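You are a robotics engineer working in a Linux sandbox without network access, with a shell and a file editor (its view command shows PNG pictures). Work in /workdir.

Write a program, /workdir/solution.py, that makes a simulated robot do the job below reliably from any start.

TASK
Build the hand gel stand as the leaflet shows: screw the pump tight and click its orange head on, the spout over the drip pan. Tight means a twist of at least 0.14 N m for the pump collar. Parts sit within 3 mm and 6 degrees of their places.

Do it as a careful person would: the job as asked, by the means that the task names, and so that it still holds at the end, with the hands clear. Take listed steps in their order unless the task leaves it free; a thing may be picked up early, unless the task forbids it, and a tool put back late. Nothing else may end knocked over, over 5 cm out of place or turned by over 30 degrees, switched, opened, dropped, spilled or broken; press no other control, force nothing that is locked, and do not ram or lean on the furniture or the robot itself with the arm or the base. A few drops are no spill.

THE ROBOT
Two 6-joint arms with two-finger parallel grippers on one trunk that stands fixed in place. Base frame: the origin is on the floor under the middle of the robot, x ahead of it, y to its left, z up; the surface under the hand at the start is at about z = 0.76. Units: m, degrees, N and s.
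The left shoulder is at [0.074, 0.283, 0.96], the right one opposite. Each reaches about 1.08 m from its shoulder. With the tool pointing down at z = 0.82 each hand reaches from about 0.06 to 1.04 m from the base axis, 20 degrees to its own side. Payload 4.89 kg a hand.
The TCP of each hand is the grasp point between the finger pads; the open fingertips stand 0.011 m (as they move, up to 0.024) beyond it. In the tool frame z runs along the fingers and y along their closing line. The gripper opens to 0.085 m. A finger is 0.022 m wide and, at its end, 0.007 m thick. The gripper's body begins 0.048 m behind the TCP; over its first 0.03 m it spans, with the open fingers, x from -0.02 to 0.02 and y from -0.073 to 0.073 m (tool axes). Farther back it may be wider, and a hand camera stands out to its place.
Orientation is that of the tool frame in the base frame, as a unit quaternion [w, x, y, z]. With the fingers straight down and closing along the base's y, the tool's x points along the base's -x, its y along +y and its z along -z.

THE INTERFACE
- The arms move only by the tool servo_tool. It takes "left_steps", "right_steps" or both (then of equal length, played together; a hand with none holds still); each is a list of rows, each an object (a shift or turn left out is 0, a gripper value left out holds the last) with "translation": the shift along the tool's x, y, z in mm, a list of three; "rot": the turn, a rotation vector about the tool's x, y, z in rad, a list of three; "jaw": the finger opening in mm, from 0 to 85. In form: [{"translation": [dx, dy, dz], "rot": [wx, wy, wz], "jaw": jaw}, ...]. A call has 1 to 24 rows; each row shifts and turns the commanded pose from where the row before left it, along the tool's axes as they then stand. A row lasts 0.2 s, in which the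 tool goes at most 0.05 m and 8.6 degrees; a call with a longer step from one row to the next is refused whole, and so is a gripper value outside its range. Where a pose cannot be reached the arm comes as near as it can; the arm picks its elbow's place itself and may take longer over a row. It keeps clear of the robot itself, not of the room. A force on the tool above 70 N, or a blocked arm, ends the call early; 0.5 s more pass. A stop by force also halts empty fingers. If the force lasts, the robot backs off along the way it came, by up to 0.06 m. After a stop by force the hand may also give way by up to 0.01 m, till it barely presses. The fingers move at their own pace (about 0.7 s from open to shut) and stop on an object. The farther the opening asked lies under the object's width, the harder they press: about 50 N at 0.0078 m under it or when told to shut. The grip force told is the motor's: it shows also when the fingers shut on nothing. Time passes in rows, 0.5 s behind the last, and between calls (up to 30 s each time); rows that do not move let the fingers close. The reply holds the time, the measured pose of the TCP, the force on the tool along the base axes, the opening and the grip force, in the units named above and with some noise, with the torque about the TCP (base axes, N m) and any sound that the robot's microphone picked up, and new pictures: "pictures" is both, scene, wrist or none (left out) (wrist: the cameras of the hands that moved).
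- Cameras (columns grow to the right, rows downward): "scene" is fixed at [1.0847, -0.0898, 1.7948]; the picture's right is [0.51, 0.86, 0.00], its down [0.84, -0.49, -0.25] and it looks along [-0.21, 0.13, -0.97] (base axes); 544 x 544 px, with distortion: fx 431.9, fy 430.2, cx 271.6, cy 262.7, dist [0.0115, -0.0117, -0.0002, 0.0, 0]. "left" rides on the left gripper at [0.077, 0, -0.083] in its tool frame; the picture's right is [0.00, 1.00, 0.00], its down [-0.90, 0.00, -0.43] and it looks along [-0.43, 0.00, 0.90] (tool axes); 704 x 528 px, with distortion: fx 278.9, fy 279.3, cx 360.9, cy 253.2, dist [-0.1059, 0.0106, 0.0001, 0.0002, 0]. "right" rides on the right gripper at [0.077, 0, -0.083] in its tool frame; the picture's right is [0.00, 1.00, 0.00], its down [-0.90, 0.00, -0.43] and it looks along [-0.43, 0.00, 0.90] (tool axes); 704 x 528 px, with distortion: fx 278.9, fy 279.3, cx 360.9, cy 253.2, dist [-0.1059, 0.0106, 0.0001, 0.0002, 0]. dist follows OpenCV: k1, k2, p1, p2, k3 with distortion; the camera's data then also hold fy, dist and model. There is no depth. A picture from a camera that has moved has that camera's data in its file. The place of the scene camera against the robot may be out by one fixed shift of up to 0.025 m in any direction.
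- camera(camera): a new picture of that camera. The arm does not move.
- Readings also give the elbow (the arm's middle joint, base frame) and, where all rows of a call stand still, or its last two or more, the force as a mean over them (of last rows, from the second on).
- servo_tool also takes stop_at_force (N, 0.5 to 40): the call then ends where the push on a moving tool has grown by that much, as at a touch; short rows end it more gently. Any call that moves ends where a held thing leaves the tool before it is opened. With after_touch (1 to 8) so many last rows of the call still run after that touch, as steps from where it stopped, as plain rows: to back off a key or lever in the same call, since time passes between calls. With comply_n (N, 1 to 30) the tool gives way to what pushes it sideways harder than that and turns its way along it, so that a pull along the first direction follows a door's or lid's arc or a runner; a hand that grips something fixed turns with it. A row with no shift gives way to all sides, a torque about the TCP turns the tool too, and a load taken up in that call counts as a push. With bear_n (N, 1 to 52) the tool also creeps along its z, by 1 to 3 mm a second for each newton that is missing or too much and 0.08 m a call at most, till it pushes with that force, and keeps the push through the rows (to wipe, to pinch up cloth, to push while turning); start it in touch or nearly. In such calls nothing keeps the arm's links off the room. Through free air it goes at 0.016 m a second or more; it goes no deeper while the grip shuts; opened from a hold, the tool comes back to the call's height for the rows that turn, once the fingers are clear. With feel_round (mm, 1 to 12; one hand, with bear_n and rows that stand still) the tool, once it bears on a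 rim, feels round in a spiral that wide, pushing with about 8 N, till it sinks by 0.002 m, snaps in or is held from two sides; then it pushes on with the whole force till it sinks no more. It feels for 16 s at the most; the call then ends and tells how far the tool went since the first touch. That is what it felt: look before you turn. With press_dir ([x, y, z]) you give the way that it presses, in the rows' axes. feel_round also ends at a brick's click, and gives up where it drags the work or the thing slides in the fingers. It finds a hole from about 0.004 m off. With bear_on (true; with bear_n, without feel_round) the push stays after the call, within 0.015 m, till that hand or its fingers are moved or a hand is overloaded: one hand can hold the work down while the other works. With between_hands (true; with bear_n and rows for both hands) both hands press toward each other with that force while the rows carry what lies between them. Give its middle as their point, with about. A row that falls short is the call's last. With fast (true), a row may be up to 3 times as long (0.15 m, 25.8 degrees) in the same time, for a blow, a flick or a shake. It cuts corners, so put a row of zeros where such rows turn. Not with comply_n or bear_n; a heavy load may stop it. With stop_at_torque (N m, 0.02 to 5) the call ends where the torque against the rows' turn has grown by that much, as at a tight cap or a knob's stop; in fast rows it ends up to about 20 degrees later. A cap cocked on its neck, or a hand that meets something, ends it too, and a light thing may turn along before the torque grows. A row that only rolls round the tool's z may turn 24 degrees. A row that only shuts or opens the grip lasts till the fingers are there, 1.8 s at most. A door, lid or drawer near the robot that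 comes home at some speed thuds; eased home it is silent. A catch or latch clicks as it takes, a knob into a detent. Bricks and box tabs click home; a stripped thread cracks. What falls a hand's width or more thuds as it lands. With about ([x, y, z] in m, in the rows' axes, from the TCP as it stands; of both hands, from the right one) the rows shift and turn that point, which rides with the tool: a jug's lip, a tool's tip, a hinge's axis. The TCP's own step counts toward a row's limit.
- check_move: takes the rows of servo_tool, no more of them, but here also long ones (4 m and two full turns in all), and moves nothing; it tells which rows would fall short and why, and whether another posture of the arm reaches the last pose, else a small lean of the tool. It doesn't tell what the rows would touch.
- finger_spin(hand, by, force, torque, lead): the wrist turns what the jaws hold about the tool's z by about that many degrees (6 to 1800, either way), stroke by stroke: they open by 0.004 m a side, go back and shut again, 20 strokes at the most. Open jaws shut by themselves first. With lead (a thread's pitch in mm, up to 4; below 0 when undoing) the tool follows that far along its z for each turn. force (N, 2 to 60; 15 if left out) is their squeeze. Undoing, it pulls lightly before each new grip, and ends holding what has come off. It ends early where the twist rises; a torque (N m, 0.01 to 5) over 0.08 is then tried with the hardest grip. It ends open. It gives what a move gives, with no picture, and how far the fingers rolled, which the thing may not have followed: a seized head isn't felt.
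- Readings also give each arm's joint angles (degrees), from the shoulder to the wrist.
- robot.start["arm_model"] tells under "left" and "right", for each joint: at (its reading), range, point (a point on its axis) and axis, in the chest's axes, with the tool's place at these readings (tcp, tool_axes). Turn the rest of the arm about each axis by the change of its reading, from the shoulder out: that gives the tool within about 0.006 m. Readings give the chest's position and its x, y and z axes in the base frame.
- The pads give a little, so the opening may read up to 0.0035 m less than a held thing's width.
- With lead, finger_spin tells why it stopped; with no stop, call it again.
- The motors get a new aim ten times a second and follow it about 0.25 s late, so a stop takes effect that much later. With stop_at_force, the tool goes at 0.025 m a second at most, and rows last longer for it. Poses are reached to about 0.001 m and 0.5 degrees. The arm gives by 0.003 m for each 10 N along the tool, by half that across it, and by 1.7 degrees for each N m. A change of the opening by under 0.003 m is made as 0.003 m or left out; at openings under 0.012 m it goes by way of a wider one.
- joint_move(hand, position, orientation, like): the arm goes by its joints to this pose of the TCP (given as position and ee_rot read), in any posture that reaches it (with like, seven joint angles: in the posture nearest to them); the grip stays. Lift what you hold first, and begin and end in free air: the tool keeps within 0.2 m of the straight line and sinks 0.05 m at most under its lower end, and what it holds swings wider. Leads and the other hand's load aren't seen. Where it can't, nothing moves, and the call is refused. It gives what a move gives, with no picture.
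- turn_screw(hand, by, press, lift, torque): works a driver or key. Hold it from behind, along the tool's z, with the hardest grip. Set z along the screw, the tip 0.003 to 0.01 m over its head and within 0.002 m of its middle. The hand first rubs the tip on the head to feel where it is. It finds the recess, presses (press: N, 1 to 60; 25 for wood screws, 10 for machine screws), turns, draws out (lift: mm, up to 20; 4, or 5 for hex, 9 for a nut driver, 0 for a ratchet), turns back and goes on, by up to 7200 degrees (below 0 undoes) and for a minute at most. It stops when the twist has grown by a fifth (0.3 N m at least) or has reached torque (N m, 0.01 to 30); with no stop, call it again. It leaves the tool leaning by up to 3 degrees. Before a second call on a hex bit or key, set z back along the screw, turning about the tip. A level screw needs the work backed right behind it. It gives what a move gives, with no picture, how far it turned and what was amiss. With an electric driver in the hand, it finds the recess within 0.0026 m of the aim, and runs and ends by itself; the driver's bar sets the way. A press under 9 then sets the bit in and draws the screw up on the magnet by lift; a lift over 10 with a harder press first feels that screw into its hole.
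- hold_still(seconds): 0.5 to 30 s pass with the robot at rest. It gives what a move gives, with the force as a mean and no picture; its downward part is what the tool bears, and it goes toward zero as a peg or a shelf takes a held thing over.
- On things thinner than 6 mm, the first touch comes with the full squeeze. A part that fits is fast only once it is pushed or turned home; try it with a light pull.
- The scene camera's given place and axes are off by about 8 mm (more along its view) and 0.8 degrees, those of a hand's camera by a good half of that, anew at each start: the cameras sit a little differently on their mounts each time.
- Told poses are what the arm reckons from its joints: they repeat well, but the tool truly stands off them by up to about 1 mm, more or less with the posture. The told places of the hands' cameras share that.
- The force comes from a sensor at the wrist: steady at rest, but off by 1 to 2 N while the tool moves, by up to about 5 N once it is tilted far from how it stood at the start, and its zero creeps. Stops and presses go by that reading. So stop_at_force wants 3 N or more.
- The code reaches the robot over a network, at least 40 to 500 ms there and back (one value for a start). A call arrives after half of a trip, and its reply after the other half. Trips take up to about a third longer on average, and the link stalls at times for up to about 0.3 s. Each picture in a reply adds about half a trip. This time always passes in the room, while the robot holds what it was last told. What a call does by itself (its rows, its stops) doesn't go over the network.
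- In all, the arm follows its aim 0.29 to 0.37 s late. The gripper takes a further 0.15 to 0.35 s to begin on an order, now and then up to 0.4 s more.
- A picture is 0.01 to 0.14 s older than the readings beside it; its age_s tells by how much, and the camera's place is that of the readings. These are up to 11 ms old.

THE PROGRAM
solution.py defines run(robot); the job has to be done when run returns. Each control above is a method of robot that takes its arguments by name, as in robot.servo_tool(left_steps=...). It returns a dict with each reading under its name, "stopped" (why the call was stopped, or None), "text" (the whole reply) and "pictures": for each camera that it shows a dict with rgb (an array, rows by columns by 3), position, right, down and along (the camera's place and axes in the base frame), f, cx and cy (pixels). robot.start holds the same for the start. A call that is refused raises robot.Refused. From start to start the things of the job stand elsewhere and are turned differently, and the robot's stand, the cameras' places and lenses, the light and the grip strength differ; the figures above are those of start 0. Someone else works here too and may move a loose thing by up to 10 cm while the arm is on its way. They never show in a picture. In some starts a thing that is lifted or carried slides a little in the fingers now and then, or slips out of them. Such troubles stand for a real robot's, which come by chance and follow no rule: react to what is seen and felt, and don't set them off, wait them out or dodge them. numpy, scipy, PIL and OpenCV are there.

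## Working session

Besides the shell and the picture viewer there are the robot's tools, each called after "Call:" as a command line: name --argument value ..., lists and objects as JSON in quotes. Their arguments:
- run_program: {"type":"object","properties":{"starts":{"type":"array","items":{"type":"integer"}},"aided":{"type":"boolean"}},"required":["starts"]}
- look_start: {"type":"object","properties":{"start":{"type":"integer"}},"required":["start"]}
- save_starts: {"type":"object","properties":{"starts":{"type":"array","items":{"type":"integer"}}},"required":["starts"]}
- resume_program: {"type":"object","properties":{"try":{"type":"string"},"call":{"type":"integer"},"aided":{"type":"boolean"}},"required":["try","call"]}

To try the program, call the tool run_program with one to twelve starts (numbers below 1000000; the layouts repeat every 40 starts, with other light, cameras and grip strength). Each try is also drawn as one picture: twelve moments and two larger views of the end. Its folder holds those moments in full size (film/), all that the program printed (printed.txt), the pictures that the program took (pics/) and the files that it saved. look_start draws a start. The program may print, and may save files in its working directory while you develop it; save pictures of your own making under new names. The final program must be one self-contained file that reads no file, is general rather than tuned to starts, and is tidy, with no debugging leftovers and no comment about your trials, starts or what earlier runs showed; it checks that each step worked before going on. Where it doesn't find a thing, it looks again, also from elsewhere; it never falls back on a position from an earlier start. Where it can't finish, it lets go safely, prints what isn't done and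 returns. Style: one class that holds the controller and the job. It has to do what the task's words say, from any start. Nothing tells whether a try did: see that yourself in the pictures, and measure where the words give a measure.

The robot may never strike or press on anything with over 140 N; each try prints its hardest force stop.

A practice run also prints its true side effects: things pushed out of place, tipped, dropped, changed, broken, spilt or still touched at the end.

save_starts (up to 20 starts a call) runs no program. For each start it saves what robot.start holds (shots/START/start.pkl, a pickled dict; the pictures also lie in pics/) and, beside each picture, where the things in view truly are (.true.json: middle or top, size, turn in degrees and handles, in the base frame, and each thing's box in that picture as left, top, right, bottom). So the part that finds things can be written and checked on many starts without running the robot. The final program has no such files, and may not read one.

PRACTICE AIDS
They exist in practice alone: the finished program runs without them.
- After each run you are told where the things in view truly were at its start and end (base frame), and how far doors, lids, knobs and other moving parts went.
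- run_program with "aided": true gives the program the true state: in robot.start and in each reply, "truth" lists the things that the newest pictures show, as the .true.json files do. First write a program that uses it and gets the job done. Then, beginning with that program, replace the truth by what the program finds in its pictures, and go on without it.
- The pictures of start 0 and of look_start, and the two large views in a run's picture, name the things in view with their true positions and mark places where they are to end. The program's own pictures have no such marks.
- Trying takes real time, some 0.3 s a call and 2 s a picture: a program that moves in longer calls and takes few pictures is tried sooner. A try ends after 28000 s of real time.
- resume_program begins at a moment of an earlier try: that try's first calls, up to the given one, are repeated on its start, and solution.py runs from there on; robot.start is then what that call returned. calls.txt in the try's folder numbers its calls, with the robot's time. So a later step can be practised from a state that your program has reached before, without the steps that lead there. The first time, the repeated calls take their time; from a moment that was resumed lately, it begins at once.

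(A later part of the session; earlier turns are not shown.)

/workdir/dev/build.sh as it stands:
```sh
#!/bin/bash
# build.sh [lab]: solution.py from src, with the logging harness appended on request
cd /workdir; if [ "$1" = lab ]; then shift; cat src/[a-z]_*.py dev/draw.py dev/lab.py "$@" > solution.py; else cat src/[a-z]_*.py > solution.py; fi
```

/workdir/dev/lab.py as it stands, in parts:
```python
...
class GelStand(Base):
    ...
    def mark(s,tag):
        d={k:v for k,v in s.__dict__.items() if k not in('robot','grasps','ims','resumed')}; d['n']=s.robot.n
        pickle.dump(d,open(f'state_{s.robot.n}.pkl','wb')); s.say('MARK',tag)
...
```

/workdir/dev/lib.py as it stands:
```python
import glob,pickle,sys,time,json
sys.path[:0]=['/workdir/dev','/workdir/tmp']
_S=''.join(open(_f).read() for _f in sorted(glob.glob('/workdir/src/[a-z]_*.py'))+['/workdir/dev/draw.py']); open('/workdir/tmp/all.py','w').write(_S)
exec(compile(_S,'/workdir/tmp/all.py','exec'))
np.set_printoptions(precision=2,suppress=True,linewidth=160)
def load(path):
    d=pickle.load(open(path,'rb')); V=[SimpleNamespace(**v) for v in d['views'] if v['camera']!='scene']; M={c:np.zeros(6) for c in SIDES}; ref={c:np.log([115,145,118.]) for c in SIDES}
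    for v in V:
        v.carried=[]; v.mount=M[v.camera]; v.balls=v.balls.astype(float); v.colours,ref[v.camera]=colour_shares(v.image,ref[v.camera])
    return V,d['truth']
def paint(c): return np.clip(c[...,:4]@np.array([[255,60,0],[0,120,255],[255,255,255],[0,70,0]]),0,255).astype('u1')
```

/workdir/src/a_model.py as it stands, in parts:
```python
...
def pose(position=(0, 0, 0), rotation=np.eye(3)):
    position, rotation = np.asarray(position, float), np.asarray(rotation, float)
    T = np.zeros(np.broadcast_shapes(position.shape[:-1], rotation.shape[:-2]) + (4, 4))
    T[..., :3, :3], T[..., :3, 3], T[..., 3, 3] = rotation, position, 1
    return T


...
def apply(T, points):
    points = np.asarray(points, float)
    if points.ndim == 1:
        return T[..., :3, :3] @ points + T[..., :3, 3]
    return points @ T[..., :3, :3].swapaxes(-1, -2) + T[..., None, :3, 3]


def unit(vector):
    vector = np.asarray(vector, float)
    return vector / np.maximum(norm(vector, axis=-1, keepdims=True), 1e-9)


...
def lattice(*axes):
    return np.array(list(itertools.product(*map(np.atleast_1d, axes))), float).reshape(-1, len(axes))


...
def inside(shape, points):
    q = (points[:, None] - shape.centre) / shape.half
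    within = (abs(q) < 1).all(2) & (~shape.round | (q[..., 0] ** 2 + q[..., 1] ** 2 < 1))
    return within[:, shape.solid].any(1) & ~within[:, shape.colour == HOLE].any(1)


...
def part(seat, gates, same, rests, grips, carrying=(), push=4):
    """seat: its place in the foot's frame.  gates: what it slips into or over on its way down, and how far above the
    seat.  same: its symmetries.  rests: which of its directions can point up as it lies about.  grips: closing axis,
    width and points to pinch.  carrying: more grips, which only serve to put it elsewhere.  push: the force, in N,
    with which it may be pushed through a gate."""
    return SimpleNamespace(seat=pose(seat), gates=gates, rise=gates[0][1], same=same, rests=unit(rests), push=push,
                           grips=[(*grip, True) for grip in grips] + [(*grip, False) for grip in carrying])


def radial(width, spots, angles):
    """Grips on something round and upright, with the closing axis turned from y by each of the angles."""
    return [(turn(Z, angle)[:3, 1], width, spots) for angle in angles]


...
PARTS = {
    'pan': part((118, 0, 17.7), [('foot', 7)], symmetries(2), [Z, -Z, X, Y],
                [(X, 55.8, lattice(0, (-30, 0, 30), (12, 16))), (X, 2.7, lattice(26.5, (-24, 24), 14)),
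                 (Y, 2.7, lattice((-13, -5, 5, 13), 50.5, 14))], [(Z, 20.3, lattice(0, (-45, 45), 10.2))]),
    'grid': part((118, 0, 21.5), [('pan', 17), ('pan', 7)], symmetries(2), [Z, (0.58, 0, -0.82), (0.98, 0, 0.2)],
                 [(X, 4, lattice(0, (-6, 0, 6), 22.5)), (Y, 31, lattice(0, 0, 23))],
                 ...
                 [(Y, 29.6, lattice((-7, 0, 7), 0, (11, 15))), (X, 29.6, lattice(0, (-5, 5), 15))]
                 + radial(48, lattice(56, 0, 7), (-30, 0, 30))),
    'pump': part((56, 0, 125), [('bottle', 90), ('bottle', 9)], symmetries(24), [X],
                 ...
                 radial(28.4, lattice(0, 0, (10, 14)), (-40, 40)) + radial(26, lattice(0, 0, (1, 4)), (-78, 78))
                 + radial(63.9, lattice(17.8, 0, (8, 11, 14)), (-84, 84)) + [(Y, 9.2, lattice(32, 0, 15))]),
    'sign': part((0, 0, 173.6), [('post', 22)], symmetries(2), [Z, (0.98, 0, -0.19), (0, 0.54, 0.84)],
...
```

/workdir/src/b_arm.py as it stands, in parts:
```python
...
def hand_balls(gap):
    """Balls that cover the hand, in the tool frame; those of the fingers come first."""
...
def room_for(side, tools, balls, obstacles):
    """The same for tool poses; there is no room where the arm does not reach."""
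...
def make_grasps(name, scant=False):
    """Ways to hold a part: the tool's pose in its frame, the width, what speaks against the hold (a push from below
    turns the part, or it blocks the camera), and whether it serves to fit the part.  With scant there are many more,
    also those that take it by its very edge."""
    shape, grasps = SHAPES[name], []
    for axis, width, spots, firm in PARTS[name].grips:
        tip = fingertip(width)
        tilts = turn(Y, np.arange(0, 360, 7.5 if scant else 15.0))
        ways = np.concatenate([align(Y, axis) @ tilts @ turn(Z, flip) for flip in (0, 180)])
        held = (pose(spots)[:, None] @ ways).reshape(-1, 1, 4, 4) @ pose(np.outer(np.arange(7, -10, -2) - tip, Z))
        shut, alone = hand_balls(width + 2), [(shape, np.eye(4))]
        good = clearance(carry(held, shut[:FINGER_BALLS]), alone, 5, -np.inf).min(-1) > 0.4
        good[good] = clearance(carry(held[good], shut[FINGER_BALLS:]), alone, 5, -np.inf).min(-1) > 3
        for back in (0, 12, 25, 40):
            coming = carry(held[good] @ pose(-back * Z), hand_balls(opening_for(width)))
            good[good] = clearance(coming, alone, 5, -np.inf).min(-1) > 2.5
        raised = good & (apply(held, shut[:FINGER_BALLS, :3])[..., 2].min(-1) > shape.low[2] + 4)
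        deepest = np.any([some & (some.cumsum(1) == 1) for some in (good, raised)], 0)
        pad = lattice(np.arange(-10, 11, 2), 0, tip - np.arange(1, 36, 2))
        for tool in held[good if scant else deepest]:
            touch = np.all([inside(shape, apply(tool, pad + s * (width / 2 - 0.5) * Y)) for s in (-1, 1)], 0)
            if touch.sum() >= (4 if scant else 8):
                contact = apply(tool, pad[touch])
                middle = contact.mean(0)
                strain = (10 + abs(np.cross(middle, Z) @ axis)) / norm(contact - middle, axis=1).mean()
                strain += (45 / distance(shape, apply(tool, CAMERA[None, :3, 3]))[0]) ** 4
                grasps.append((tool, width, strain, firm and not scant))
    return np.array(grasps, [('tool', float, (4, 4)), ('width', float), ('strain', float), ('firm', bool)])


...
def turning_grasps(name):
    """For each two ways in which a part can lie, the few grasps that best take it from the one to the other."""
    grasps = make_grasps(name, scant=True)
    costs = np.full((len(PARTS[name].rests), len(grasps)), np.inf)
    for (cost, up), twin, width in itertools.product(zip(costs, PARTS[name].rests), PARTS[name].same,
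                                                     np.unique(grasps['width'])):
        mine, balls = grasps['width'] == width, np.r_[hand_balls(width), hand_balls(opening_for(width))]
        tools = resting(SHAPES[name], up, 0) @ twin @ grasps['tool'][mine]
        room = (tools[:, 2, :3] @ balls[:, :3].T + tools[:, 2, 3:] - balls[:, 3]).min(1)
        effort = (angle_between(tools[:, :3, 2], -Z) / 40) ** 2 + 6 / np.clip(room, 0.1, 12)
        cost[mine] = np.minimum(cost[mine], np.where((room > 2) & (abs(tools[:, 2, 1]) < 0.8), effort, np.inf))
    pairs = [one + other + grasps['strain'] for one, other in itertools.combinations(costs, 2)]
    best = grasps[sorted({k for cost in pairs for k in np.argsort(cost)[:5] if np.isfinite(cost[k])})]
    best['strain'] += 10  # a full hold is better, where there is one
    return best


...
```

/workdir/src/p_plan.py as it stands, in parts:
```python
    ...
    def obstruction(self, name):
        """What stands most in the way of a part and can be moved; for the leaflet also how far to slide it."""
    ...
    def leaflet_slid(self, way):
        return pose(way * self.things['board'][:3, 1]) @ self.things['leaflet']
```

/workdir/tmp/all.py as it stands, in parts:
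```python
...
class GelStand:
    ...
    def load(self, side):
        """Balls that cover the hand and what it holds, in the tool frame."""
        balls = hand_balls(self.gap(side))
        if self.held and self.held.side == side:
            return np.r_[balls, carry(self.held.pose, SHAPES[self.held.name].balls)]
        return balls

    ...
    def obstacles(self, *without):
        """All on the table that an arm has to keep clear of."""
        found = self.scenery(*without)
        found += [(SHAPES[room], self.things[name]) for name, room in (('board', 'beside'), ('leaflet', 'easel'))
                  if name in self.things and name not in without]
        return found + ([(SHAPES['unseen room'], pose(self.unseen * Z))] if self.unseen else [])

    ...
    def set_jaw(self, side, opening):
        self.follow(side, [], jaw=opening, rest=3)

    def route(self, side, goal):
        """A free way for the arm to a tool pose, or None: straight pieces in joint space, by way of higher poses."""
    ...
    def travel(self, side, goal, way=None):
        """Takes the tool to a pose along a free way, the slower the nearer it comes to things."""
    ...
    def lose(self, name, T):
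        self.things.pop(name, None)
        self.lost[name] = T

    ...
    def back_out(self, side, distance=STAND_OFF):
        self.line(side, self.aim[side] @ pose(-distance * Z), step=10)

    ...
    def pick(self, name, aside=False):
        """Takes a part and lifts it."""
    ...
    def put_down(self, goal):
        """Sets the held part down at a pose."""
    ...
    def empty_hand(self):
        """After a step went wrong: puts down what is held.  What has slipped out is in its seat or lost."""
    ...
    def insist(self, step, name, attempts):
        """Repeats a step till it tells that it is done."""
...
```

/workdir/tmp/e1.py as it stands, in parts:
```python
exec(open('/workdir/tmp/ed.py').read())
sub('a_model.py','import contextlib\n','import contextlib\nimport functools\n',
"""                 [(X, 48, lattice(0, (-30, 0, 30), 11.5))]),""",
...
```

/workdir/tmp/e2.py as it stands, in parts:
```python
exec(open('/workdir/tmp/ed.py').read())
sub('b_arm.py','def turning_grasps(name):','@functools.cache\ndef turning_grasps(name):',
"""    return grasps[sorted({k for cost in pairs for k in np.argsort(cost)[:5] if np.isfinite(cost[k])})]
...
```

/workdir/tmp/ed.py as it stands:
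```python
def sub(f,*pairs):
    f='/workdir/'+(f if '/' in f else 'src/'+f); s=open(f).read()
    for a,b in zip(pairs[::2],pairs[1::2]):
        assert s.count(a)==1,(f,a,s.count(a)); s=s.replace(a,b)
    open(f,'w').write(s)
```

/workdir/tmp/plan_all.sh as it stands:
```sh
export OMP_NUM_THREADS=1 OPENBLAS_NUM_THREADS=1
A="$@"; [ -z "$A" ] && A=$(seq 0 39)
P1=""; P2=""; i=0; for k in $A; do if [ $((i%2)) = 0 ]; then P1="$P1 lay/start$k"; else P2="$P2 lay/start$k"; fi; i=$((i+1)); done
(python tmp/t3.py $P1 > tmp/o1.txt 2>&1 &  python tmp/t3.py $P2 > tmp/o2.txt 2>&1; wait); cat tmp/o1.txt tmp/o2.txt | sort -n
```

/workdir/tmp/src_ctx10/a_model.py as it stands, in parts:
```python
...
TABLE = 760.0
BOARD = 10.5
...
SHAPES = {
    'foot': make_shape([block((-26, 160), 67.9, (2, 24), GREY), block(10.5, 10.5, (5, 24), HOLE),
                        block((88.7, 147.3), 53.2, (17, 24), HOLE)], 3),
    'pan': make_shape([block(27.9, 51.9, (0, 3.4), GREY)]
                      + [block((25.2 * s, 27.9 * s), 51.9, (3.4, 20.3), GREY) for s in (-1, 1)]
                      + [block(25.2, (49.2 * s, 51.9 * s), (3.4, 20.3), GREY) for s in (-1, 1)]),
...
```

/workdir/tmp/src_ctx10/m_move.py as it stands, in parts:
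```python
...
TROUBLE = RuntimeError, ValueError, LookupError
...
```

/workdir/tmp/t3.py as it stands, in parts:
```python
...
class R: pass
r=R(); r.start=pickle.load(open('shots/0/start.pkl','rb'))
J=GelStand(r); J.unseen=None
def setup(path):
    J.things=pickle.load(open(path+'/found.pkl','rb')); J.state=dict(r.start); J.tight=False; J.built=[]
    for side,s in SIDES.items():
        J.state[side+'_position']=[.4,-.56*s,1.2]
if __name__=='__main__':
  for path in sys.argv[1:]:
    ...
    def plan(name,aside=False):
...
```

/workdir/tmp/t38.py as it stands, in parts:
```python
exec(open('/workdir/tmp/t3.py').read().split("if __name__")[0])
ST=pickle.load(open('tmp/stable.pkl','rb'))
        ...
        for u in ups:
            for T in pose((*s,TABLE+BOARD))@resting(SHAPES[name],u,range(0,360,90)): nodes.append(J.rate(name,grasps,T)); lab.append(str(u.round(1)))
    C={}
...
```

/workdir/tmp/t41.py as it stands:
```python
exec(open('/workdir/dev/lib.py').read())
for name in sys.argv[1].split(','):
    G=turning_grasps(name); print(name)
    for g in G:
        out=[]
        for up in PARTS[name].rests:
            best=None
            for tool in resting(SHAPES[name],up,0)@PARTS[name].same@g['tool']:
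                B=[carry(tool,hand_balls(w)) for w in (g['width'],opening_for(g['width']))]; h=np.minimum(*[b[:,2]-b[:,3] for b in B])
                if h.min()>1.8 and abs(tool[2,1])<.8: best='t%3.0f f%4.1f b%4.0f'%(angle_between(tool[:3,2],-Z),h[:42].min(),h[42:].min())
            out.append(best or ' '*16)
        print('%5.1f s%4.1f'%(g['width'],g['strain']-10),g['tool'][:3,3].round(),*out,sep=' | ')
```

```bash
cd /workdir; cat > tmp/e3.py <<'E'
exec(open('/workdir/tmp/ed.py').read())
sub('a_model.py','radial(63.9, lattice(17.8, 0, (8, 11, 14)), (-84, 84))','radial(63.6, lattice(18, 0, (9, 11, 13)), (-78, 78))')
sub('b_arm.py',
"""        for tool in held[good if scant else deepest]:
            touch = np.all([inside(shape, apply(tool, pad + s * (width / 2 - 0.5) * Y)) for s in (-1, 1)], 0)
""","""        facing = norm(pad[:, None] - pad, axis=2) <= (width / 10 if scant else 0)  # friction bears a slight slant
        for tool in held[good if scant else deepest]:
            one, other = (inside(shape, apply(tool, pad + s * (width / 2 - 0.5) * Y)) for s in (-1, 1))
            touch = one & facing[other].any(0)
""",
"""    pairs = [one + other + grasps['strain'] for one, other in itertools.combinations(costs, 2)]
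    best = grasps[sorted({k for cost in pairs for k in np.argsort(cost)[:5] if np.isfinite(cost[k])})]
""","""    best = set()
    for one, other in itertools.combinations(costs, 2):
        order = np.argsort(one + other + grasps['strain'])[:np.isfinite(one + other).sum()]
        unlike = np.unique(grasps['tool'][order, :3, :3].round(2), axis=0, return_index=True)[1]
        best.update(order[np.sort(unlike)[:12]])
    best = grasps[sorted(best)]
""")
E
python tmp/e3.py; export OMP_NUM_THREADS=1 OPENBLAS_NUM_THREADS=1; python tmp/t41.py head;  sed -i 's/range(0,360,90)/range(0,360,45)/' tmp/t38.py; python tmp/t38.py pan,grid,ring,head
```

```text
head
 26.0 s 4.7 | [-4. 20. -8.] |                  | t 68 f 7.2 b   3 | t 28 f 7.3 b  36 |                 
 26.0 s 3.9 | [ -3.  16. -11.] |                  | t 52 f 7.2 b   2 | t 43 f 3.7 b  26 |                 
 26.0 s 3.2 | [ -3.  14. -10.] |                  | t 45 f 4.9 b  26 | t 51 f 3.3 b   2 |                 
 26.0 s 3.5 | [ -4.  17. -10.] |                  | t 52 f 5.5 b  22 | t 43 f 5.4 b  22 |                 
 26.0 s 3.3 | [-4. 19. -7.] |                  | t 60 f 4.7 b  17 | t 36 f 6.5 b  32 |                 
 26.0 s 4.0 | [ -2.  11. -15.] |                  | t 30 f 8.4 b  37 | t 66 f 3.2 b   3 |                 
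 26.0 s 4.4 | [ -3.  13. -14.] |                  | t 37 f 7.3 b  33 | t 58 f 3.8 b  17 |                 
 26.0 s 3.2 | [ -3.  14. -10.] |                  | t 45 f 4.9 b  18 | t 51 f 3.3 b  21 |                 
 26.0 s 4.7 | [ -4. -20.  -8.] |                  | t 68 f 7.2 b   3 |                  | t 28 f 7.3 b  36
 26.0 s 3.9 | [ -3. -16. -11.] |                  | t 53 f 7.2 b   2 |                  | t 43 f 3.7 b  26
 26.0 s 3.2 | [ -3. -14. -10.] |                  | t 45 f 4.9 b  26 |                  | t 51 f 3.3 b   2
 26.0 s 3.5 | [ -4. -17. -10.] |                  | t 53 f 5.5 b  22 |                  | t 43 f 5.4 b  22
 26.0 s 3.3 | [ -4. -19.  -7.] |                  | t 60 f 4.7 b  17 |                  | t 36 f 6.5 b  32
 26.0 s 4.0 | [ -2. -11. -15.] |                  | t 30 f 8.4 b  37 |                  | t 66 f 3.2 b   3
 26.0 s 4.4 | [ -3. -13. -14.] |                  | t 38 f 7.3 b  33 |                  | t 58 f 3.8 b  17
 26.0 s 3.2 | [ -3. -14. -10.] |                  | t 45 f 4.9 b  18 |                  | t 51 f 3.3 b  21
 63.6 s 5.8 | [16. 10. 27.] | t 30 f 6.5 b  35 |                  | t 54 f 3.3 b  19 |                 
 63.6 s10.3 | [16. 11. 24.] | t 38 f 3.5 b  29 |                  | t 47 f 3.2 b   8 |                 
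 63.6 s 6.3 | [15. 13. 24.] | t 45 f 4.3 b  13 |                  | t 39 f 4.5 b  29 |                 
 63.6 s 5.5 | [16. 11. 26.] | t 38 f 5.5 b  31 |                  | t 47 f 3.4 b  24 |                 
 63.6 s 6.2 | [16.  8. 30.] | t 23 f 9.9 b  41 |                  | t 62 f 2.4 b   8 |                 
 63.6 s10.3 | [ 16. -11.  24.] | t 38 f 3.5 b  29 |                  |                  | t 47 f 3.2 b  24
 63.6 s 9.7 | [16. -9. 25.] | t 30 f 4.7 b  33 |                  |                  | t 54 f 2.1 b  18
 63.6 s 6.3 | [ 15. -13.  24.] | t 45 f 4.3 b  26 |                  |                  | t 39 f 4.5 b  26
 63.6 s 5.5 | [ 16. -11.  26.] | t 38 f 5.5 b  31 |                  |                  | t 47 f 3.4 b   8
 63.6 s 5.5 | [ 15. -14.  21.] | t 60 f 3.3 b  12 |                  |                  | t 24 f 5.4 b  36
 63.6 s 5.6 | [ 15. -13.  23.] | t 52 f 4.1 b  21 |                  |                  | t 32 f 4.2 b  32
pan {(55.8, True): 256, (2.7, True): 72, (20.3, False): 80, (55.8, False): 24, (2.7, False): 12}
                seat    4/3       4/3        -         -       10/3   
          [0. 0. 1.]    4/3       3/56       -        6/3       7/3   
       [-0. -0. -1.]     -         -        7/56       -       10/56  
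          [1. 0. 0.]     -        6/3        -        3/20      5/20  
          [0. 1. 0.]   10/3       7/3      10/56      5/20      3/20  
grid {(4.0, True): 54, (31.0, True): 9, (48.0, False): 180, (2.5, False): 68, (31.0, False): 12}
                seat    4/4       3/4        -        7/31       -         -        6/4   
          [0. 0. 1.]    3/4       3/4        -        7/31       -         -        5/4   
    [ 0.6  0.  -0.8]     -         -        4/2       6/2       4/2       4/2        -    
       [1.  0.  0.2]    7/31      7/31      6/2       7/2        -        6/2        -    
       [-0.  0. -1.]     -         -        4/2        -        3/48      7/2      12/48  
       [ 1.  0. -0.]     -         -        4/2       6/2       7/2       4/2        -    
    [-0.  -1.   0.2]    6/4       5/4        -         -       12/48       -        3/48  
ring {(29.6, True): 366, (48.0, True): 114, (29.6, False): 36, (48.0, False): 8}
                seat    9/30      7/30       -        8/30      8/30       -    
          [0. 0. 1.]    7/30      3/30       -        7/30      7/30      7/30  
    [-0.2  0.  -1. ]     -         -        4/30       -         -       12/30  
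       [0.1 1.  0. ]    8/30      7/30       -        5/30       -         -    
    [ 0.1 -1.   0. ]    8/30      7/30       -         -        5/30       -    
          [1. 0. 0.]     -        7/30     12/30       -         -        4/30  
head {(28.4, True): 324, (28.4, False): 136, (26.0, False): 84, (9.2, False): 44, (63.6, False): 11}
                seat    4/28      4/28       -         -         -    
          [0. 0. 1.]    4/28      4/28       -       11/64     11/64  
       [-0. -0. -1.]     -         -        4/26      9/26      9/26  
    [-0.2  1.   0.1]     -       11/64      9/26      4/26       -    
    [-0.2 -1.   0.1]     -       11/64      9/26       -        4/26  
```

```bash
cd /workdir; sed -i "s/^J=GelStand(r); J.unseen=None/J=GelStand(r); J.unseen=None/" tmp/t3.py; export OMP_NUM_THREADS=1 OPENBLAS_NUM_THREADS=1; (python tmp/t37.py head,ring,grid,cradle,sleeve,post,sign 6 > tmp/drop1.txt 2>&1; bash tmp/plan_all.sh > tmp/plan11.txt 2>&1) & sleep 570; cat tmp/drop1.txt
```

```text
head [-0. -0.  1.] 30% > > > > >> > 6s
head [-0.  0. -1.] 27% >>>> >>> >>> >>>> >>>> >>> 84s
head [-0.2   0.97  0.1 ] 23% >>> >>> >>> >> FAIL(31 139,-12) >>> 49s
head [-0.2  -0.97  0.1 ] 20% >> >>> >> FAIL(0 165,13) >>> >>> 39s
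ring [-0.21 -0.   -0.98] 42% >>>> >>> >>>> >>>> >>>> >> 84s
ring [0. 0. 1.] 37% > > > > o>> >> 9s
ring [ 0.13  0.99 -0.  ] 10% > oooooooFAIL(26 -61,195) > >> >> ooFAIL(21 92,273) 108s
ring [ 0.13 -0.99 -0.  ] 9% >> >> >> > > o>> 20s
ring [ 1.  0. -0.] 2% >>> >> 13s
grid [-0.58  0.   -0.82] 46% >> >> >>> >>> >> >> 32s
grid [0. 0. 1.] 35% > > > > > > 2s
grid [-0.98 -0.    0.2 ] 10% >> > > >> >> >> 10s
grid [-0.  0. -1.] 5% >>>> >>>> 30s
grid [ 1.  0. -0.] 2% >> >>>> 18s
grid [-0.   -0.98  0.18] 1% ooo> > 62s
```

```bash
cd /workdir; cat > tmp/e4.py <<'E'
exec(open('/workdir/tmp/ed.py').read())
sub('a_model.py',"""                 + radial(48, lattice(56, 0, 7), (-30, 0, 30))),""","""                 + radial(48, lattice(56, 0, 7), (-30, 0, 30)),
                 [(Z, 19.6, lattice(0, 0, 9.8)), (Z, 5.7, lattice(56, (-17, 17), 2.85))]),""",
""" + [(Y, 9.2, lattice(32, 0, 15))]),""","""
                 + [(Y, 9.2, lattice(32, 0, 15)), (Z, 18.4, lattice(0, 0, 9.2))]),""")
E
python tmp/e4.py; cat > tmp/t42.py <<'E'
exec(open('/workdir/tmp/t3.py').read().split("if __name__")[0])
for f in sys.argv[1:]:
    setup('lay/start0'); name,J.things,J.tight=pickle.load(open(f,'rb')); J.built=list(PARTS)[:list(PARTS).index(name)]; txt=''
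    try:
        for step in range(7):
            leg=J.plan(name)
            if not leg:
                o,w=J.obstruction(name); txt+='[%s %s]'%(o,w)
                if w: J.things['leaflet']=J.leaflet_slid(w)
                else: J.things[o]=J.plan(o,True).goal
                continue
            J.things[name]=leg.goal; txt+=' %.0f>%s'%(leg.width,leg.goal[2,:3].round(1))
            if leg.final: break
        else: raise RuntimeError
    except RuntimeError: txt+='FAIL'
    print(f,txt,flush=True)
E
export OMP_NUM_THREADS=1 OPENBLAS_NUM_THREADS=1; timeout 550 python tmp/t42.py tmp/fail_head_31.pkl tmp/fail_head_0.pkl tmp/fail_ring_26.pkl tmp/fail_ring_21.pkl tmp/fail_pan_11.pkl; tail -n +16 tmp/drop1.txt
```

```text
tmp/fail_head_31.pkl  18>[-0.2  1.   0.1] 64>[0. 0. 1.] 28>[-0.  0.  1.]
tmp/fail_head_0.pkl FAIL
tmp/fail_ring_26.pkl  6>[ 0.1  1.  -0. ] 30>[-0. -0.  1.]
tmp/fail_ring_21.pkl  6>[ 0.1  1.  -0. ] 30>[-0.  0.  1.]
tmp/fail_pan_11.pkl  56>[ 0.  0. -1.] 56>[0. 1. 0.] 3>[-0.  0.  1.]
cradle [-0.  0.  1.] 60% > > >> >> > > 6s
cradle [0.29 0.96 0.  ] 32% > >> > >> > o> 10s
cradle [-1.  0. -0.] 4% >> >> 5s
cradle [1. 0. 0.] 4% oooFAIL(1 -134,-88) > 65s
sleeve [-0. -1. -0.] 90% > >> > > > > 10s
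sleeve [-0.  0. -1.] 10% > > > > > > 7s
post [-1. -0. -0.] 90% >> >> >> >> >> >> 20s
sign [-0.98  0.   -0.19] 93% >> >> > > >> >> 24s
sign [0. 0. 1.] 4% > > 1s
sign [-0.    0.54  0.84] 3% > > 1s
```

```bash
cd /workdir; cat > dev/x10.py <<'E'

Lab=GelStand
class GelStand(Lab):
    def tumble(s,name,target):
        s.pick(name,aside=True); h=s.held; shape=SHAPES[name]
        spot=apply(h.goal,shape.middle); R=pose(rotation=Rotation.random(4000,random_state=1).as_matrix())
        for up in (15,30,50):
            T=pose(spot*(1,1,0))@R@pose(-shape.middle); T[:,2,3]+=TABLE+BOARD+up-apply(T,shape.edge[::5])[...,2].min(1)
            tools=T@inv(h.pose); ok=(room_for(h.side,tools,hand_balls(85),s.obstacles()).min(1)>8)&(room_for(h.side,tools@pose(-50*Z),hand_balls(85),s.obstacles()).min(1)>8)
            score=np.where(ok,((PARTS[name].same[:,:3,:3]@unit(target))@T[:,2,:3].T).max(0),-9)
            if score.max()>.8: break
        for k in np.argsort(-score)[:10]:
            if way:=s.route(h.side,tools[k]): break
        s.say('TUMBLE',name,'up',T[k,2,:3],'from',up); s.travel(h.side,tools[k],way); s.held=None; s.set_jaw(h.side,80); s.set_jaw(h.side,80); s.back_out(h.side); s.lose(name,T[k]); return True
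    def right(s,name):
        s.mark('right '+name); s.say('  LIES',name,s.things[name][2,:3])
        try:
            s.pick(name)
        except TROUBLE as e: s.say('TROUBLE',e,[f.name for f in traceback.extract_tb(e.__traceback__)][1:]); raise
        if s.held.final:
            s.say('RIGHTED',name); s.empty_hand(); return True
        s.put_down(s.held.goal); return False
    def build(s):
        s.insist(lambda _: s.surveyed,'start',3)
        for name,target in (('head',-Z),('ring',-Z),('grid',(.58,0,-.82)),('head',Y if s.things['foot'][0,0]>0 else -Y),('pan',-Z)):
            if s.insist(lambda n:s.tumble(n,target),name,2): s.say('RESULT',name,s.insist(s.right,name,8))
E
sleep 400; cat tmp/plan11.txt tmp/o1.txt tmp/o2.txt | cut -c1-150
```

```text
0: paR23 grR11 poL9 crR22>L13 slR15 boL11 riL15 puL25>L15 scL heL28>L12 prL siL9 40s
rss 241
rss 252
1: pa[le -225]L25>L12 grR21>L12 poR9 crR34>R25>R16 slR14 boL11 riL25>L15 puR25>R16 scL heL15 prL siL10 50s
2: (heR26) paR12 grR10 poR9 crR13 slR14 boL11 riL15 puR24>R15 scR heR12 prR siL9 14s
3: paL11 grL10 poL9 crR12 slL14 boR10 riL15 puR24>R14 scL heL12 prL siR10 14s
4: paL11 grL12 poL9 crR12 slR14 boR10 riR15 puL24>L14 scR heL12 prR siR9 19s
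5: paL11 grL10 poL9 crR12 slL15 boR10 riR15 puR19 scR heR13 prR siR9 8s
6: paR11 grL10 poR9 crR12 slL15 boR10 riR14 puR24>R14 scR heR13 prR siR9 17s
7: paL11 grL10 poL9 crR12 slL14 boR10 riR15 puL15 scL heL12 prL siR10 9s
8: (riL28) paR12 grR10 poR9 crR22>R12 slR15 boL11 riL15 puL15 scL heR13 prL siL23>L9 17s
9: paL12 grL10 poL9 crR12 slL14 boR16 riR15 puR24>R14 scR heL12 prR siR9 15s
10:[le -90] (riL24) paR11 grR10 poR9 crR16 slR14 boL11 riR15 puL17 scR heL12 prR siL9 16s
11:[le 135][pu] (heR26) paR14 grR10 poR9 crR13 slR14 boL11 riL15 puR15 scR heR13 prR siL9 17s
12:[le -225] (heL26) paL14 grR14 poL9 crR24>L13 slR15 boL11 riL15 puL15 scL heL12 prL siL9 13s
13: paL11 grL10 poL9 crL12 slL14 boR10 riL15 puL15 scL heL12 prL siR9 10s
14:[le 135][si] (heR28) paR12 grR10 poR9 crR13 slR15 boR11 riL15 puR17 scR heR12 prR siR24>R15 20s
15: paL11 grL10 poL9 crL12 slR14 boR10 riR15 puR20 scR heL14 prR siR10 9s
16: paL11 grL9 poL9 crL12 slL15 boR10 riR15 puR24>R14 scR heR12 prR siR9 18s
17: paR12 grR10 poR9 crR12 slR15 boL11 riL26>R15 puR24>R15 scR heR14 prR siL9 16s
18: paR27>R12 grR10 poR9 crR15 slR14 boL11 riL15 puR16 scR heL25>L13 prR siL9 12s
19: (crL28) paR12 grR11 poR9 crR15 slR14 boL11 riL16 puR16 scL heL13 prL siL9 9s
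20: paR12 grR10 poR9 crL24>L13 slR14 boL16 riL16 puL19 scR heL12 prR siL9 9s
21: paR12 grR10 poR9 crR15 slR14 boR11 riR17 puL29>L15 scR heR25>R12 prR siL26>L16 19s
22: paL12 grL9 poL9 crR12 slL24>L14 boR21>R12 riR15 puR18 scR heR14 prR siR9 22s
23: paL12 grL10 poL9 crR12 slL14 boR10 riR15 puL24>L14 scR heL13 prR siR9 15s
24: paR11 grR10 poR9 crR12 slR14 boR11 riL15 puR25>R15 scR heL25>R13 prR siR9 17s
25: paR12 grR11 poR9 crL15 slR15 boR13 riL15 puR25>R15 scR heL13 prR siL26>L17 17s
26: paR25>L15 grL13 poL9 crR24>L15 slR14 boL11 riL15 puL25>L15 scL heL14 prL siL34>L24>L9 28s
27: paL11 grL10 poL9 crR12 slL15 boR10 riR15 puR25>R14 scL heR13 prL siR11 15s
28:[le 90] (crR22) (heL27) paR13 grR10 poR9 crL14 slR15 boL11 riL16 puR16 scL heR13 prL siL9 20s
29: paR12 grR10 poR9 crR13 slR14 boL15 riL15 puR24>R15 scR heR14 prR siR9 14s
30: paL22 grR11 poR9 crR14 slR15 boL11 riL24>L15 puR18 scR heL24>L12 prR siR9 12s
31:[le 180] (heR26) paR11 grR11 poR9 crR22>R12 slR14 boR11 riL15 puR15 scR heR12 prR siR9 13s
32: paR13 grR10 poR9 crR13 slR14 boL24>L15 riL15 puR19 scR heR14 prR siL9 12s
33: paL11 grL12 poL9 crL12 slL14 boR10 riR15 puR17 scR heL13 prR siR9 9s
34: paL11 grL10 poL10 crL13 slL14 boR10 riR15 puR17 scR heR13 prR siL23 7s
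35: paL11 grL11 poL9 crR12 slR14 boR12 riR15 puR27>R14 scR heR12 prR siR9 14s
36: paL11 grL9 poL9 crL12 slL14 boR10 riR15 puR24>R14 scL heL12 prL siR10 19s
37: paR13 grR10 poR9 crR12 slR14 boR11 riL25>L15 puR16 scR heR14 prR siR9 10s
38: paR28>R12 grR10 poR9 crR15 slR15 boR11 riL32>L15 puL21 scR heL25>L13 prR siR9 12s
39:[le -90][si] (heL25) paR12 grR10 poR9 crR23>R13 slR14 boR24>R15 riL15 puR27>R15 scR heL13 prR siL16 22s
0: paR23 grR11 poL9 crR22>L13 slR15 boL11 riL15 puL25>L15 scL heL28>L12 prL siL9 40s
2: (heR26) paR12 grR10 poR9 crR13 slR14 boL11 riL15 puR24>R15 scR heR12 prR siL9 14s
4: paL11 grL12 poL9 crR12 slR14 boR10 riR15 puL24>L14 scR heL12 prR siR9 19s
6: paR11 grL10 poR9 crR12 slL15 boR10 riR14 puR24>R14 scR heR13 prR siR9 17s
8: (riL28) paR12 grR10 poR9 crR22>R12 slR15 boL11 riL15 puL15 scL heR13 prL siL23>L9 17s
10:[le -90] (riL24) paR11 grR10 poR9 crR16 slR14 boL11 riR15 puL17 scR heL12 prR siL9 16s
12:[le -225] (heL26) paL14 grR14 poL9 crR24>L13 slR15 boL11 riL15 puL15 scL heL12 prL siL9 13s
14:[le 135][si] (heR28) paR12 grR10 poR9 crR13 slR15 boR11 riL15 puR17 scR heR12 prR siR24>R15 20s
16: paL11 grL9 poL9 crL12 slL15 boR10 riR15 puR24>R14 scR heR12 prR siR9 18s
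18: paR27>R12 grR10 poR9 crR15 slR14 boL11 riL15 puR16 scR heL25>L13 prR siL9 12s
20: paR12 grR10 poR9 crL24>L13 slR14 boL16 riL16 puL19 scR heL12 prR siL9 9s
22: paL12 grL9 poL9 crR12 slL24>L14 boR21>R12 riR15 puR18 scR heR14 prR siR9 22s
24: paR11 grR10 poR9 crR12 slR14 boR11 riL15 puR25>R15 scR heL25>R13 prR siR9 17s
26: paR25>L15 grL13 poL9 crR24>L15 slR14 boL11 riL15 puL25>L15 scL heL14 prL siL34>L24>L9 28s
28:[le 90] (crR22) (heL27) paR13 grR10 poR9 crL14 slR15 boL11 riL16 puR16 scL heR13 prL siL9 20s
30: paL22 grR11 poR9 crR14 slR15 boL11 riL24>L15 puR18 scR heL24>L12 prR siR9 12s
32: paR13 grR10 poR9 crR13 slR14 boL24>L15 riL15 puR19 scR heR14 prR siL9 12s
34: paL11 grL10 poL10 crL13 slL14 boR10 riR15 puR17 scR heR13 prR siL23 7s
36: paL11 grL9 poL9 crL12 slL14 boR10 riR15 puR24>R14 scL heL12 prL siR10 19s
38: paR28>R12 grR10 poR9 crR15 slR15 boR11 riL32>L15 puL21 scR heL25>L13 prR siR9 12s
rss 241
1: pa[le -225]L25>L12 grR21>L12 poR9 crR34>R25>R16 slR14 boL11 riL25>L15 puR25>R16 scL heL15 prL siL10 50s
3: paL11 grL10 poL9 crR12 slL14 boR10 riL15 puR24>R14 scL heL12 prL siR10 14s
5: paL11 grL10 poL9 crR12 slL15 boR10 riR15 puR19 scR heR13 prR siR9 8s
7: paL11 grL10 poL9 crR12 slL14 boR10 riR15 puL15 scL heL12 prL siR10 9s
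9: paL12 grL10 poL9 crR12 slL14 boR16 riR15 puR24>R14 scR heL12 prR siR9 15s
11:[le 135][pu] (heR26) paR14 grR10 poR9 crR13 slR14 boL11 riL15 puR15 scR heR13 prR siL9 17s
13: paL11 grL10 poL9 crL12 slL14 boR10 riL15 puL15 scL heL12 prL siR9 10s
15: paL11 grL10 poL9 crL12 slR14 boR10 riR15 puR20 scR heL14 prR siR10 9s
17: paR12 grR10 poR9 crR12 slR15 boL11 riL26>R15 puR24>R15 scR heR14 prR siL9 16s
19: (crL28) paR12 grR11 poR9 crR15 slR14 boL11 riL16 puR16 scL heL13 prL siL9 9s
21: paR12 grR10 poR9 crR15 slR14 boR11 riR17 puL29>L15 scR heR25>R12 prR siL26>L16 19s
23: paL12 grL10 poL9 crR12 slL14 boR10 riR15 puL24>L14 scR heL13 prR siR9 15s
25: paR12 grR11 poR9 crL15 slR15 boR13 riL15 puR25>R15 scR heL13 prR siL26>L17 17s
27: paL11 grL10 poL9 crR12 slL15 boR10 riR15 puR25>R14 scL heR13 prL siR11 15s
29: paR12 grR10 poR9 crR13 slR14 boL15 riL15 puR24>R15 scR heR14 prR siR9 14s
31:[le 180] (heR26) paR11 grR11 poR9 crR22>R12 slR14 boR11 riL15 puR15 scR heR12 prR siR9 13s
33: paL11 grL12 poL9 crL12 slL14 boR10 riR15 puR17 scR heL13 prR siR9 9s
35: paL11 grL11 poL9 crR12 slR14 boR12 riR15 puR27>R14 scR heR12 prR siR9 14s
37: paR13 grR10 poR9 crR12 slR14 boR11 riL25>L15 puR16 scR heR14 prR siR9 10s
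39:[le -90][si] (heL25) paR12 grR10 poR9 crR23>R13 slR14 boR24>R15 riL15 puR27>R15 scR heL13 prR siL16 22s
rss 252
```

```bash
cd /workdir; cat > tmp/t43.py <<'E'
exec(open('/workdir/dev/lib.py').read())
import resource
print(resource.getrusage(resource.RUSAGE_SELF).ru_maxrss//1024)
for n in PARTS:
    t=time.time(); make_grasps(n); g=turning_grasps(n); print(n,len(g),len(make_grasps(n,scant=True)),'%.1fs'%(time.time()-t),resource.getrusage(resource.RUSAGE_SELF).ru_maxrss//1024)
E
OMP_NUM_THREADS=1 python tmp/t43.py; free -m; grep -h END runs/049*/log.txt | cut -c1-50; dev/build.sh lab dev/x10.py
```

```text
86
pan 48 5596 1.9s 141
grid 24 2622 2.1s 141
post 12 2356 0.5s 141
cradle 12 8360 2.3s 154
sleeve 12 7780 1.8s 189
bottle 12 6396 3.4s 189
ring 68 7236 2.2s 189
pump 0 6220 2.7s 214
head 27 6700 3.1s 214
sign 36 9948 2.6s 214
               total        used        free      shared  buff/cache   available
Mem:            3984         426        3449          13         383        3558
Swap:              0           0           0
[378 974] END cpu 122 rss 290 ['pan', 'grid', 'pos
[532 1502] END cpu 107 rss 280 ['pan', 'grid', 'po
[643 2082] END cpu 562 rss 353 ['pan', 'grid']
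[601 1473] END cpu 143 rss 285 ['pan', 'grid', 'po
[533 1435] END cpu 138 rss 297 ['pan', 'grid', 'po
[472 1380] END cpu 90 rss 294 ['pan', 'grid', 'pos
[501 1648] END cpu 518 rss 308 ['pan', 'grid', 'po
[509 1251] END cpu 105 rss 293 ['pan', 'grid', 'po
[629 1522] END cpu 125 rss 286 ['pan', 'grid', 'po
[613 1579] END cpu 117 rss 301 ['pan', 'grid', 'po
[665 1691] END cpu 135 rss 290 ['pan', 'grid', 'po
[626 1746] END cpu 119 rss 288 ['pan', 'grid', 'po
```

```bash
cd /workdir; cat > tmp/e5.py <<'E'
exec(open('/workdir/tmp/ed.py').read())
sub('a_model.py',"""    return SimpleNamespace(seat=pose(seat), gates=gates, rise=gates[0][1], same=same, rests=unit(rests), push=push,
                           grips=[(*grip, True) for grip in grips] + [(*grip, False) for grip in carrying])
""","""    return SimpleNamespace(seat=pose(seat), gates=gates, rise=gates[0][1], same=same, rests=unit(rests), push=push,
                           grips=[(axis, width, spot, firm) for some, firm in ((grips, True), (carrying, False))
                                  for axis, width, spots in some for spot in spots])
""")
sub('b_arm.py',"for axis, width, spots, firm in PARTS[name].grips:","for axis, width, spot, firm in PARTS[name].grips:",
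"held = (pose(spots)[:, None] @ ways).reshape(-1, 1, 4, 4) @ pose(np.outer(np.arange(7, -10, -2) - tip, Z))",
"held = pose(spot) @ ways[:, None] @ pose(np.outer(np.arange(7, -10, -2) - tip, Z))")
E
python tmp/e5.py; OMP_NUM_THREADS=1 python tmp/t43.py; awk 'length>120' src/*.py; dev/build.sh lab dev/x10.py
```

```text
87
pan 48 5596 2.0s 108
grid 24 2622 2.2s 108
post 12 2356 0.5s 108
cradle 12 8360 2.3s 115
sleeve 12 7780 1.7s 121
bottle 12 6396 3.5s 121
ring 68 7236 2.3s 121
pump 0 6220 2.4s 121
head 27 6700 3.1s 121
sign 36 9948 2.7s 131
```

Call:
run_program --starts '[2,5,17,23]' --aided true

```text
start 2: the program ran to its end; ended at 1183 s after 405 calls; force stops 0; side effects: none; picture: runs/052_start2/film.png
truly, at the start (base frame, m): drip pan middle [0.866, -0.389, 0.777], turned -178.0 degrees; drip grid middle [0.766, -0.338, 0.78], turned 81.0 degrees; square post middle [0.695, -0.18, 0.866], turned 90.0 degrees; bottle cradle middle [0.825, -0.23, 0.786], turned 106.0 degrees; spacer sleeve middle [0.697, -0.389, 0.788], turned -12.0 degrees; empty refill bottle middle [0.787, 0.14, 0.826], turned -9.0 degrees; neck ring middle [0.919, 0.288, 0.781], turned 159.0 degrees; hand gel sign middle [0.669, 0.207, 0.816], turned 158.0 degrees; pump collar middle [0.645, -0.04, 0.788], turned -41.0 degrees; pump head middle [0.962, -0.18, 0.769], turned -7.0 degrees; gel stand leaflet middle [0.469, 0.136, 0.893], turned 87.0 degrees; wet wipe pack middle [0.792, -0.512, 0.785], turned 176.0 degrees; wet wipe pack middle [0.688, -0.668, 0.834], turned 2.0 degrees; wet wipe pack middle [0.808, -0.614, 0.876], turned 93.0 degrees; wet wipe pack middle [0.649, -0.686, 0.785], turned -111.0 degrees
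truly, at the end (base frame, m): drip pan middle [0.89, -0.315, 0.781], turned -180.0 degrees; drip grid middle [0.79, 0.254, 0.785], turned -90.0 degrees; square post middle [0.695, -0.18, 0.866], turned 90.0 degrees; bottle cradle middle [0.821, -0.218, 0.786], turned 115.0 degrees; spacer sleeve middle [0.697, -0.389, 0.788], turned -12.0 degrees; empty refill bottle middle [0.787, 0.14, 0.826], turned -9.0 degrees; neck ring middle [0.89, 0.255, 0.781], turned 135.0 degrees; hand gel sign middle [0.669, 0.207, 0.816], turned 158.0 degrees; pump collar middle [0.661, -0.053, 0.788], turned -40.0 degrees; pump head middle [0.691, -0.277, 0.78], turned 133.0 degrees
truly, parts that move: kitchen scale tare button slides from 0 (shut) to 2 (open) mm: -0 at the start, -0 to -0 on the way, -0 at the end
At the head: the head is not in the hand.
Not fitted: pan, grid, post, cradle, sleeve, bottle, ring, pump, head, sign.

start 5: the program ran to its end; ended at 1321 s after 460 calls; force stops 0; side effects: none; picture: runs/052_start5/film.png
truly, at the start (base frame, m): drip pan middle [0.466, 0.047, 0.777], turned 166.0 degrees; drip grid middle [0.724, 0.255, 0.78], turned -107.0 degrees; square post middle [0.755, 0.08, 0.866], turned -90.0 degrees; bottle cradle middle [0.597, 0.187, 0.786], turned -170.0 degrees; spacer sleeve middle [0.797, 0.309, 0.774], turned 141.0 degrees; empty refill bottle middle [0.65, -0.22, 0.826], turned -86.0 degrees; neck ring middle [0.63, -0.317, 0.781], turned -69.0 degrees; hand gel sign middle [0.792, -0.275, 0.816], turned -105.0 degrees; pump collar middle [0.786, -0.089, 0.788], turned 116.0 degrees; pump head middle [0.508, -0.117, 0.78], turned -158.0 degrees; wet wipe pack middle [0.642, 0.515, 0.876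], turned -87.0 degrees; wet wipe pack middle [0.552, 0.459, 0.836], turned -7.0 degrees; wet wipe pack middle [0.658, 0.412, 0.785], turned -4.0 degrees; wet wipe pack middle [0.763, 0.568, 0.834], turned -178.0 degrees; wet wipe pack middle [0.547, 0.598, 0.834], turned -165.0 degrees; gel stand foot middle [0.643, -0.07, 0.783], turned -90.0 degrees
truly, at the end (base frame, m): drip pan middle [0.726, 0.214, 0.781], turned -90.0 degrees; drip grid middle [0.661, -0.355, 0.785], turned -180.0 degrees; square post middle [0.755, 0.08, 0.866], turned -90.0 degrees; bottle cradle middle [0.597, 0.187, 0.786], turned -170.0 degrees; spacer sleeve middle [0.8, 0.31, 0.774], turned -59.0 degrees; empty refill bottle middle [0.65, -0.22, 0.826], turned -86.0 degrees; neck ring middle [0.535, -0.408, 0.782], turned 164.0 degrees; hand gel sign middle [0.792, -0.275, 0.816], turned -105.0 degrees; pump collar middle [0.767, -0.084, 0.788], turned 166.0 degrees; pump head middle [0.559, -0.279, 0.78], turned 135.0 degrees; travel wipe sachet middle [0.403, 0.488, 0.815], turned -78.0 degrees; wet wipe pack middle [0.642, 0.515, 0.876], turned -87.0 degrees; wet wipe pack middle [0.552, 0.459, 0.836], turned -7.0 degrees; wet wipe pack middle [0.464, 0.509, 0.785], turned -37.0 degrees; wet wipe pack middle [0.384, 0.438, 0.785], turned -40.0 degrees
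truly, parts that move: kitchen scale tare button slides from 0 (shut) to 2 (open) mm: -0 at the start, -0 to -0 on the way, -0 at the end
At the grid: the grid is not in the hand.
Not fitted: pan, grid, post, cradle, sleeve, bottle, ring, pump, head, sign.

start 17: the program ran to its end; ended at 1235 s after 460 calls; force stops 0; side effects: none; picture: runs/052_start17/film.png
truly, at the start (base frame, m): drip pan middle [0.934, -0.321, 0.777], turned -149.0 degrees; drip grid middle [0.721, -0.303, 0.785], turned 121.0 degrees; square post middle [0.645, -0.18, 0.866], turned 90.0 degrees; bottle cradle middle [0.851, -0.194, 0.786], turned -33.0 degrees; spacer sleeve middle [0.541, -0.326, 0.774], turned -97.0 degrees; empty refill bottle middle [0.75, 0.12, 0.826], turned 94.0 degrees; neck ring middle [0.899, 0.117, 0.78], turned -31.0 degrees; hand gel sign middle [0.589, 0.196, 0.816], turned -171.0 degrees; pump collar middle [0.593, 0.01, 0.777], turned 0.0 degrees; pump head middle [0.903, -0.07, 0.78], turned 110.0 degrees; gel stand leaflet middle [0.399, 0.0, 0.893], turned 92.0 degrees; wet wipe pack middle [0.742, -0.512, 0.785], turned 176.0 degrees; gel stand foot middle [0.757, -0.03, 0.783], turned 90.0 degrees; wet wipe pack middle [0.758, -0.615, 0.876], turned 93.0 degrees; green parts board middle [0.74, -0.03, 0.808], turned 90.0 degrees; wet wipe pack middle [0.848, -0.559, 0.836], turned 173.0 degrees
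truly, at the end (base frame, m): drip pan middle [0.741, -0.164, 0.823], turned -20.0 degrees; drip grid middle [0.706, -0.315, 0.785], turned 90.0 degrees; square post middle [0.645, -0.18, 0.866], turned 90.0 degrees; bottle cradle middle [0.851, -0.194, 0.786], turned -32.0 degrees; spacer sleeve middle [0.541, -0.326, 0.774], turned -97.0 degrees; empty refill bottle middle [0.75, 0.12, 0.826], turned 94.0 degrees; neck ring middle [0.823, 0.235, 0.781], turned 100.0 degrees; hand gel sign middle [0.589, 0.196, 0.816], turned -171.0 degrees; pump collar middle [0.593, 0.01, 0.777], turned 0.0 degrees; pump head middle [0.807, -0.316, 0.78], turned 89.0 degrees; wet wipe pack middle [0.637, -0.668, 0.834], turned 2.0 degrees
truly, parts that move: kitchen scale tare button slides from 0 (shut) to 2 (open) mm: -0 at the start, -0 to -0 on the way, -0 at the end
Not fitted: pan, grid, post, cradle, sleeve, bottle, ring, pump, head, sign.

start 23: the program ran to its end; ended at 1533 s after 494 calls; force stops 0; side effects: none; picture: runs/052_start23/film.png
truly, at the start (base frame, m): drip pan middle [0.512, 0.088, 0.77], turned -89.0 degrees; drip grid middle [0.713, 0.15, 0.785], turned 112.0 degrees; square post middle [0.805, 0.13, 0.866], turned -90.0 degrees; bottle cradle middle [0.52, -0.088, 0.782], turned 100.0 degrees; spacer sleeve middle [0.752, 0.315, 0.799], turned 159.0 degrees; empty refill bottle middle [0.696, -0.154, 0.826], turned 15.0 degrees; neck ring middle [0.611, -0.344, 0.781], turned -92.0 degrees; hand gel sign middle [0.843, -0.087, 0.816], turned -120.0 degrees; pump collar middle [0.872, 0.007, 0.777], turned -168.0 degrees; pump head middle [0.603, -0.171, 0.78], turned 85.0 degrees; wet wipe pack middle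 [0.602, 0.509, 0.836], turned -7.0 degrees; wet wipe pack middle [0.692, 0.565, 0.876], turned -87.0 degrees; wet wipe pack middle [0.708, 0.462, 0.785], turned -4.0 degrees; gel stand foot middle [0.693, -0.02, 0.783], turned -90.0 degrees; travel wipe sachet middle [0.453, 0.538, 0.815], turned -78.0 degrees; green parts board middle [0.71, -0.02, 0.808], turned -90.0 degrees
truly, at the end (base frame, m): drip pan middle [0.549, -0.281, 0.78], turned 122.0 degrees; drip grid middle [0.709, -0.305, 0.785], turned 1.0 degrees; square post middle [0.805, 0.13, 0.866], turned -90.0 degrees; bottle cradle middle [0.52, -0.088, 0.782], turned 100.0 degrees; spacer sleeve middle [0.752, 0.315, 0.799], turned 159.0 degrees; empty refill bottle middle [0.696, -0.154, 0.826], turned 15.0 degrees; neck ring middle [0.609, 0.265, 0.781], turned 180.0 degrees; hand gel sign middle [0.843, -0.087, 0.816], turned -120.0 degrees; pump collar middle [0.872, 0.007, 0.777], turned -168.0 degrees; pump head middle [0.695, 0.162, 0.78], turned -104.0 degrees; travel wipe sachet middle [0.453, 0.538, 0.815], turned -78.0 degrees; wet wipe pack middle [0.602, 0.509, 0.836], turned -7.0 degrees; wet wipe pack middle [0.434, 0.488, 0.785], turned -40.0 degrees; wet wipe pack middle [0.597, 0.648, 0.834], turned -165.0 degrees; wet wipe pack middle [0.514, 0.559, 0.785], turned -37.0 degrees; wet wipe pack middle [0.692, 0.565, 0.876], turned -87.0 degrees
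truly, parts that move: kitchen scale tare button slides from 0 (shut) to 2 (open) mm: -0 at the start, -0 to -0 on the way, -0 at the end
At the head: the head is not in the hand.
Not fitted: pan, grid, post, cradle, sleeve, bottle, ring, pump, head, sign.
```

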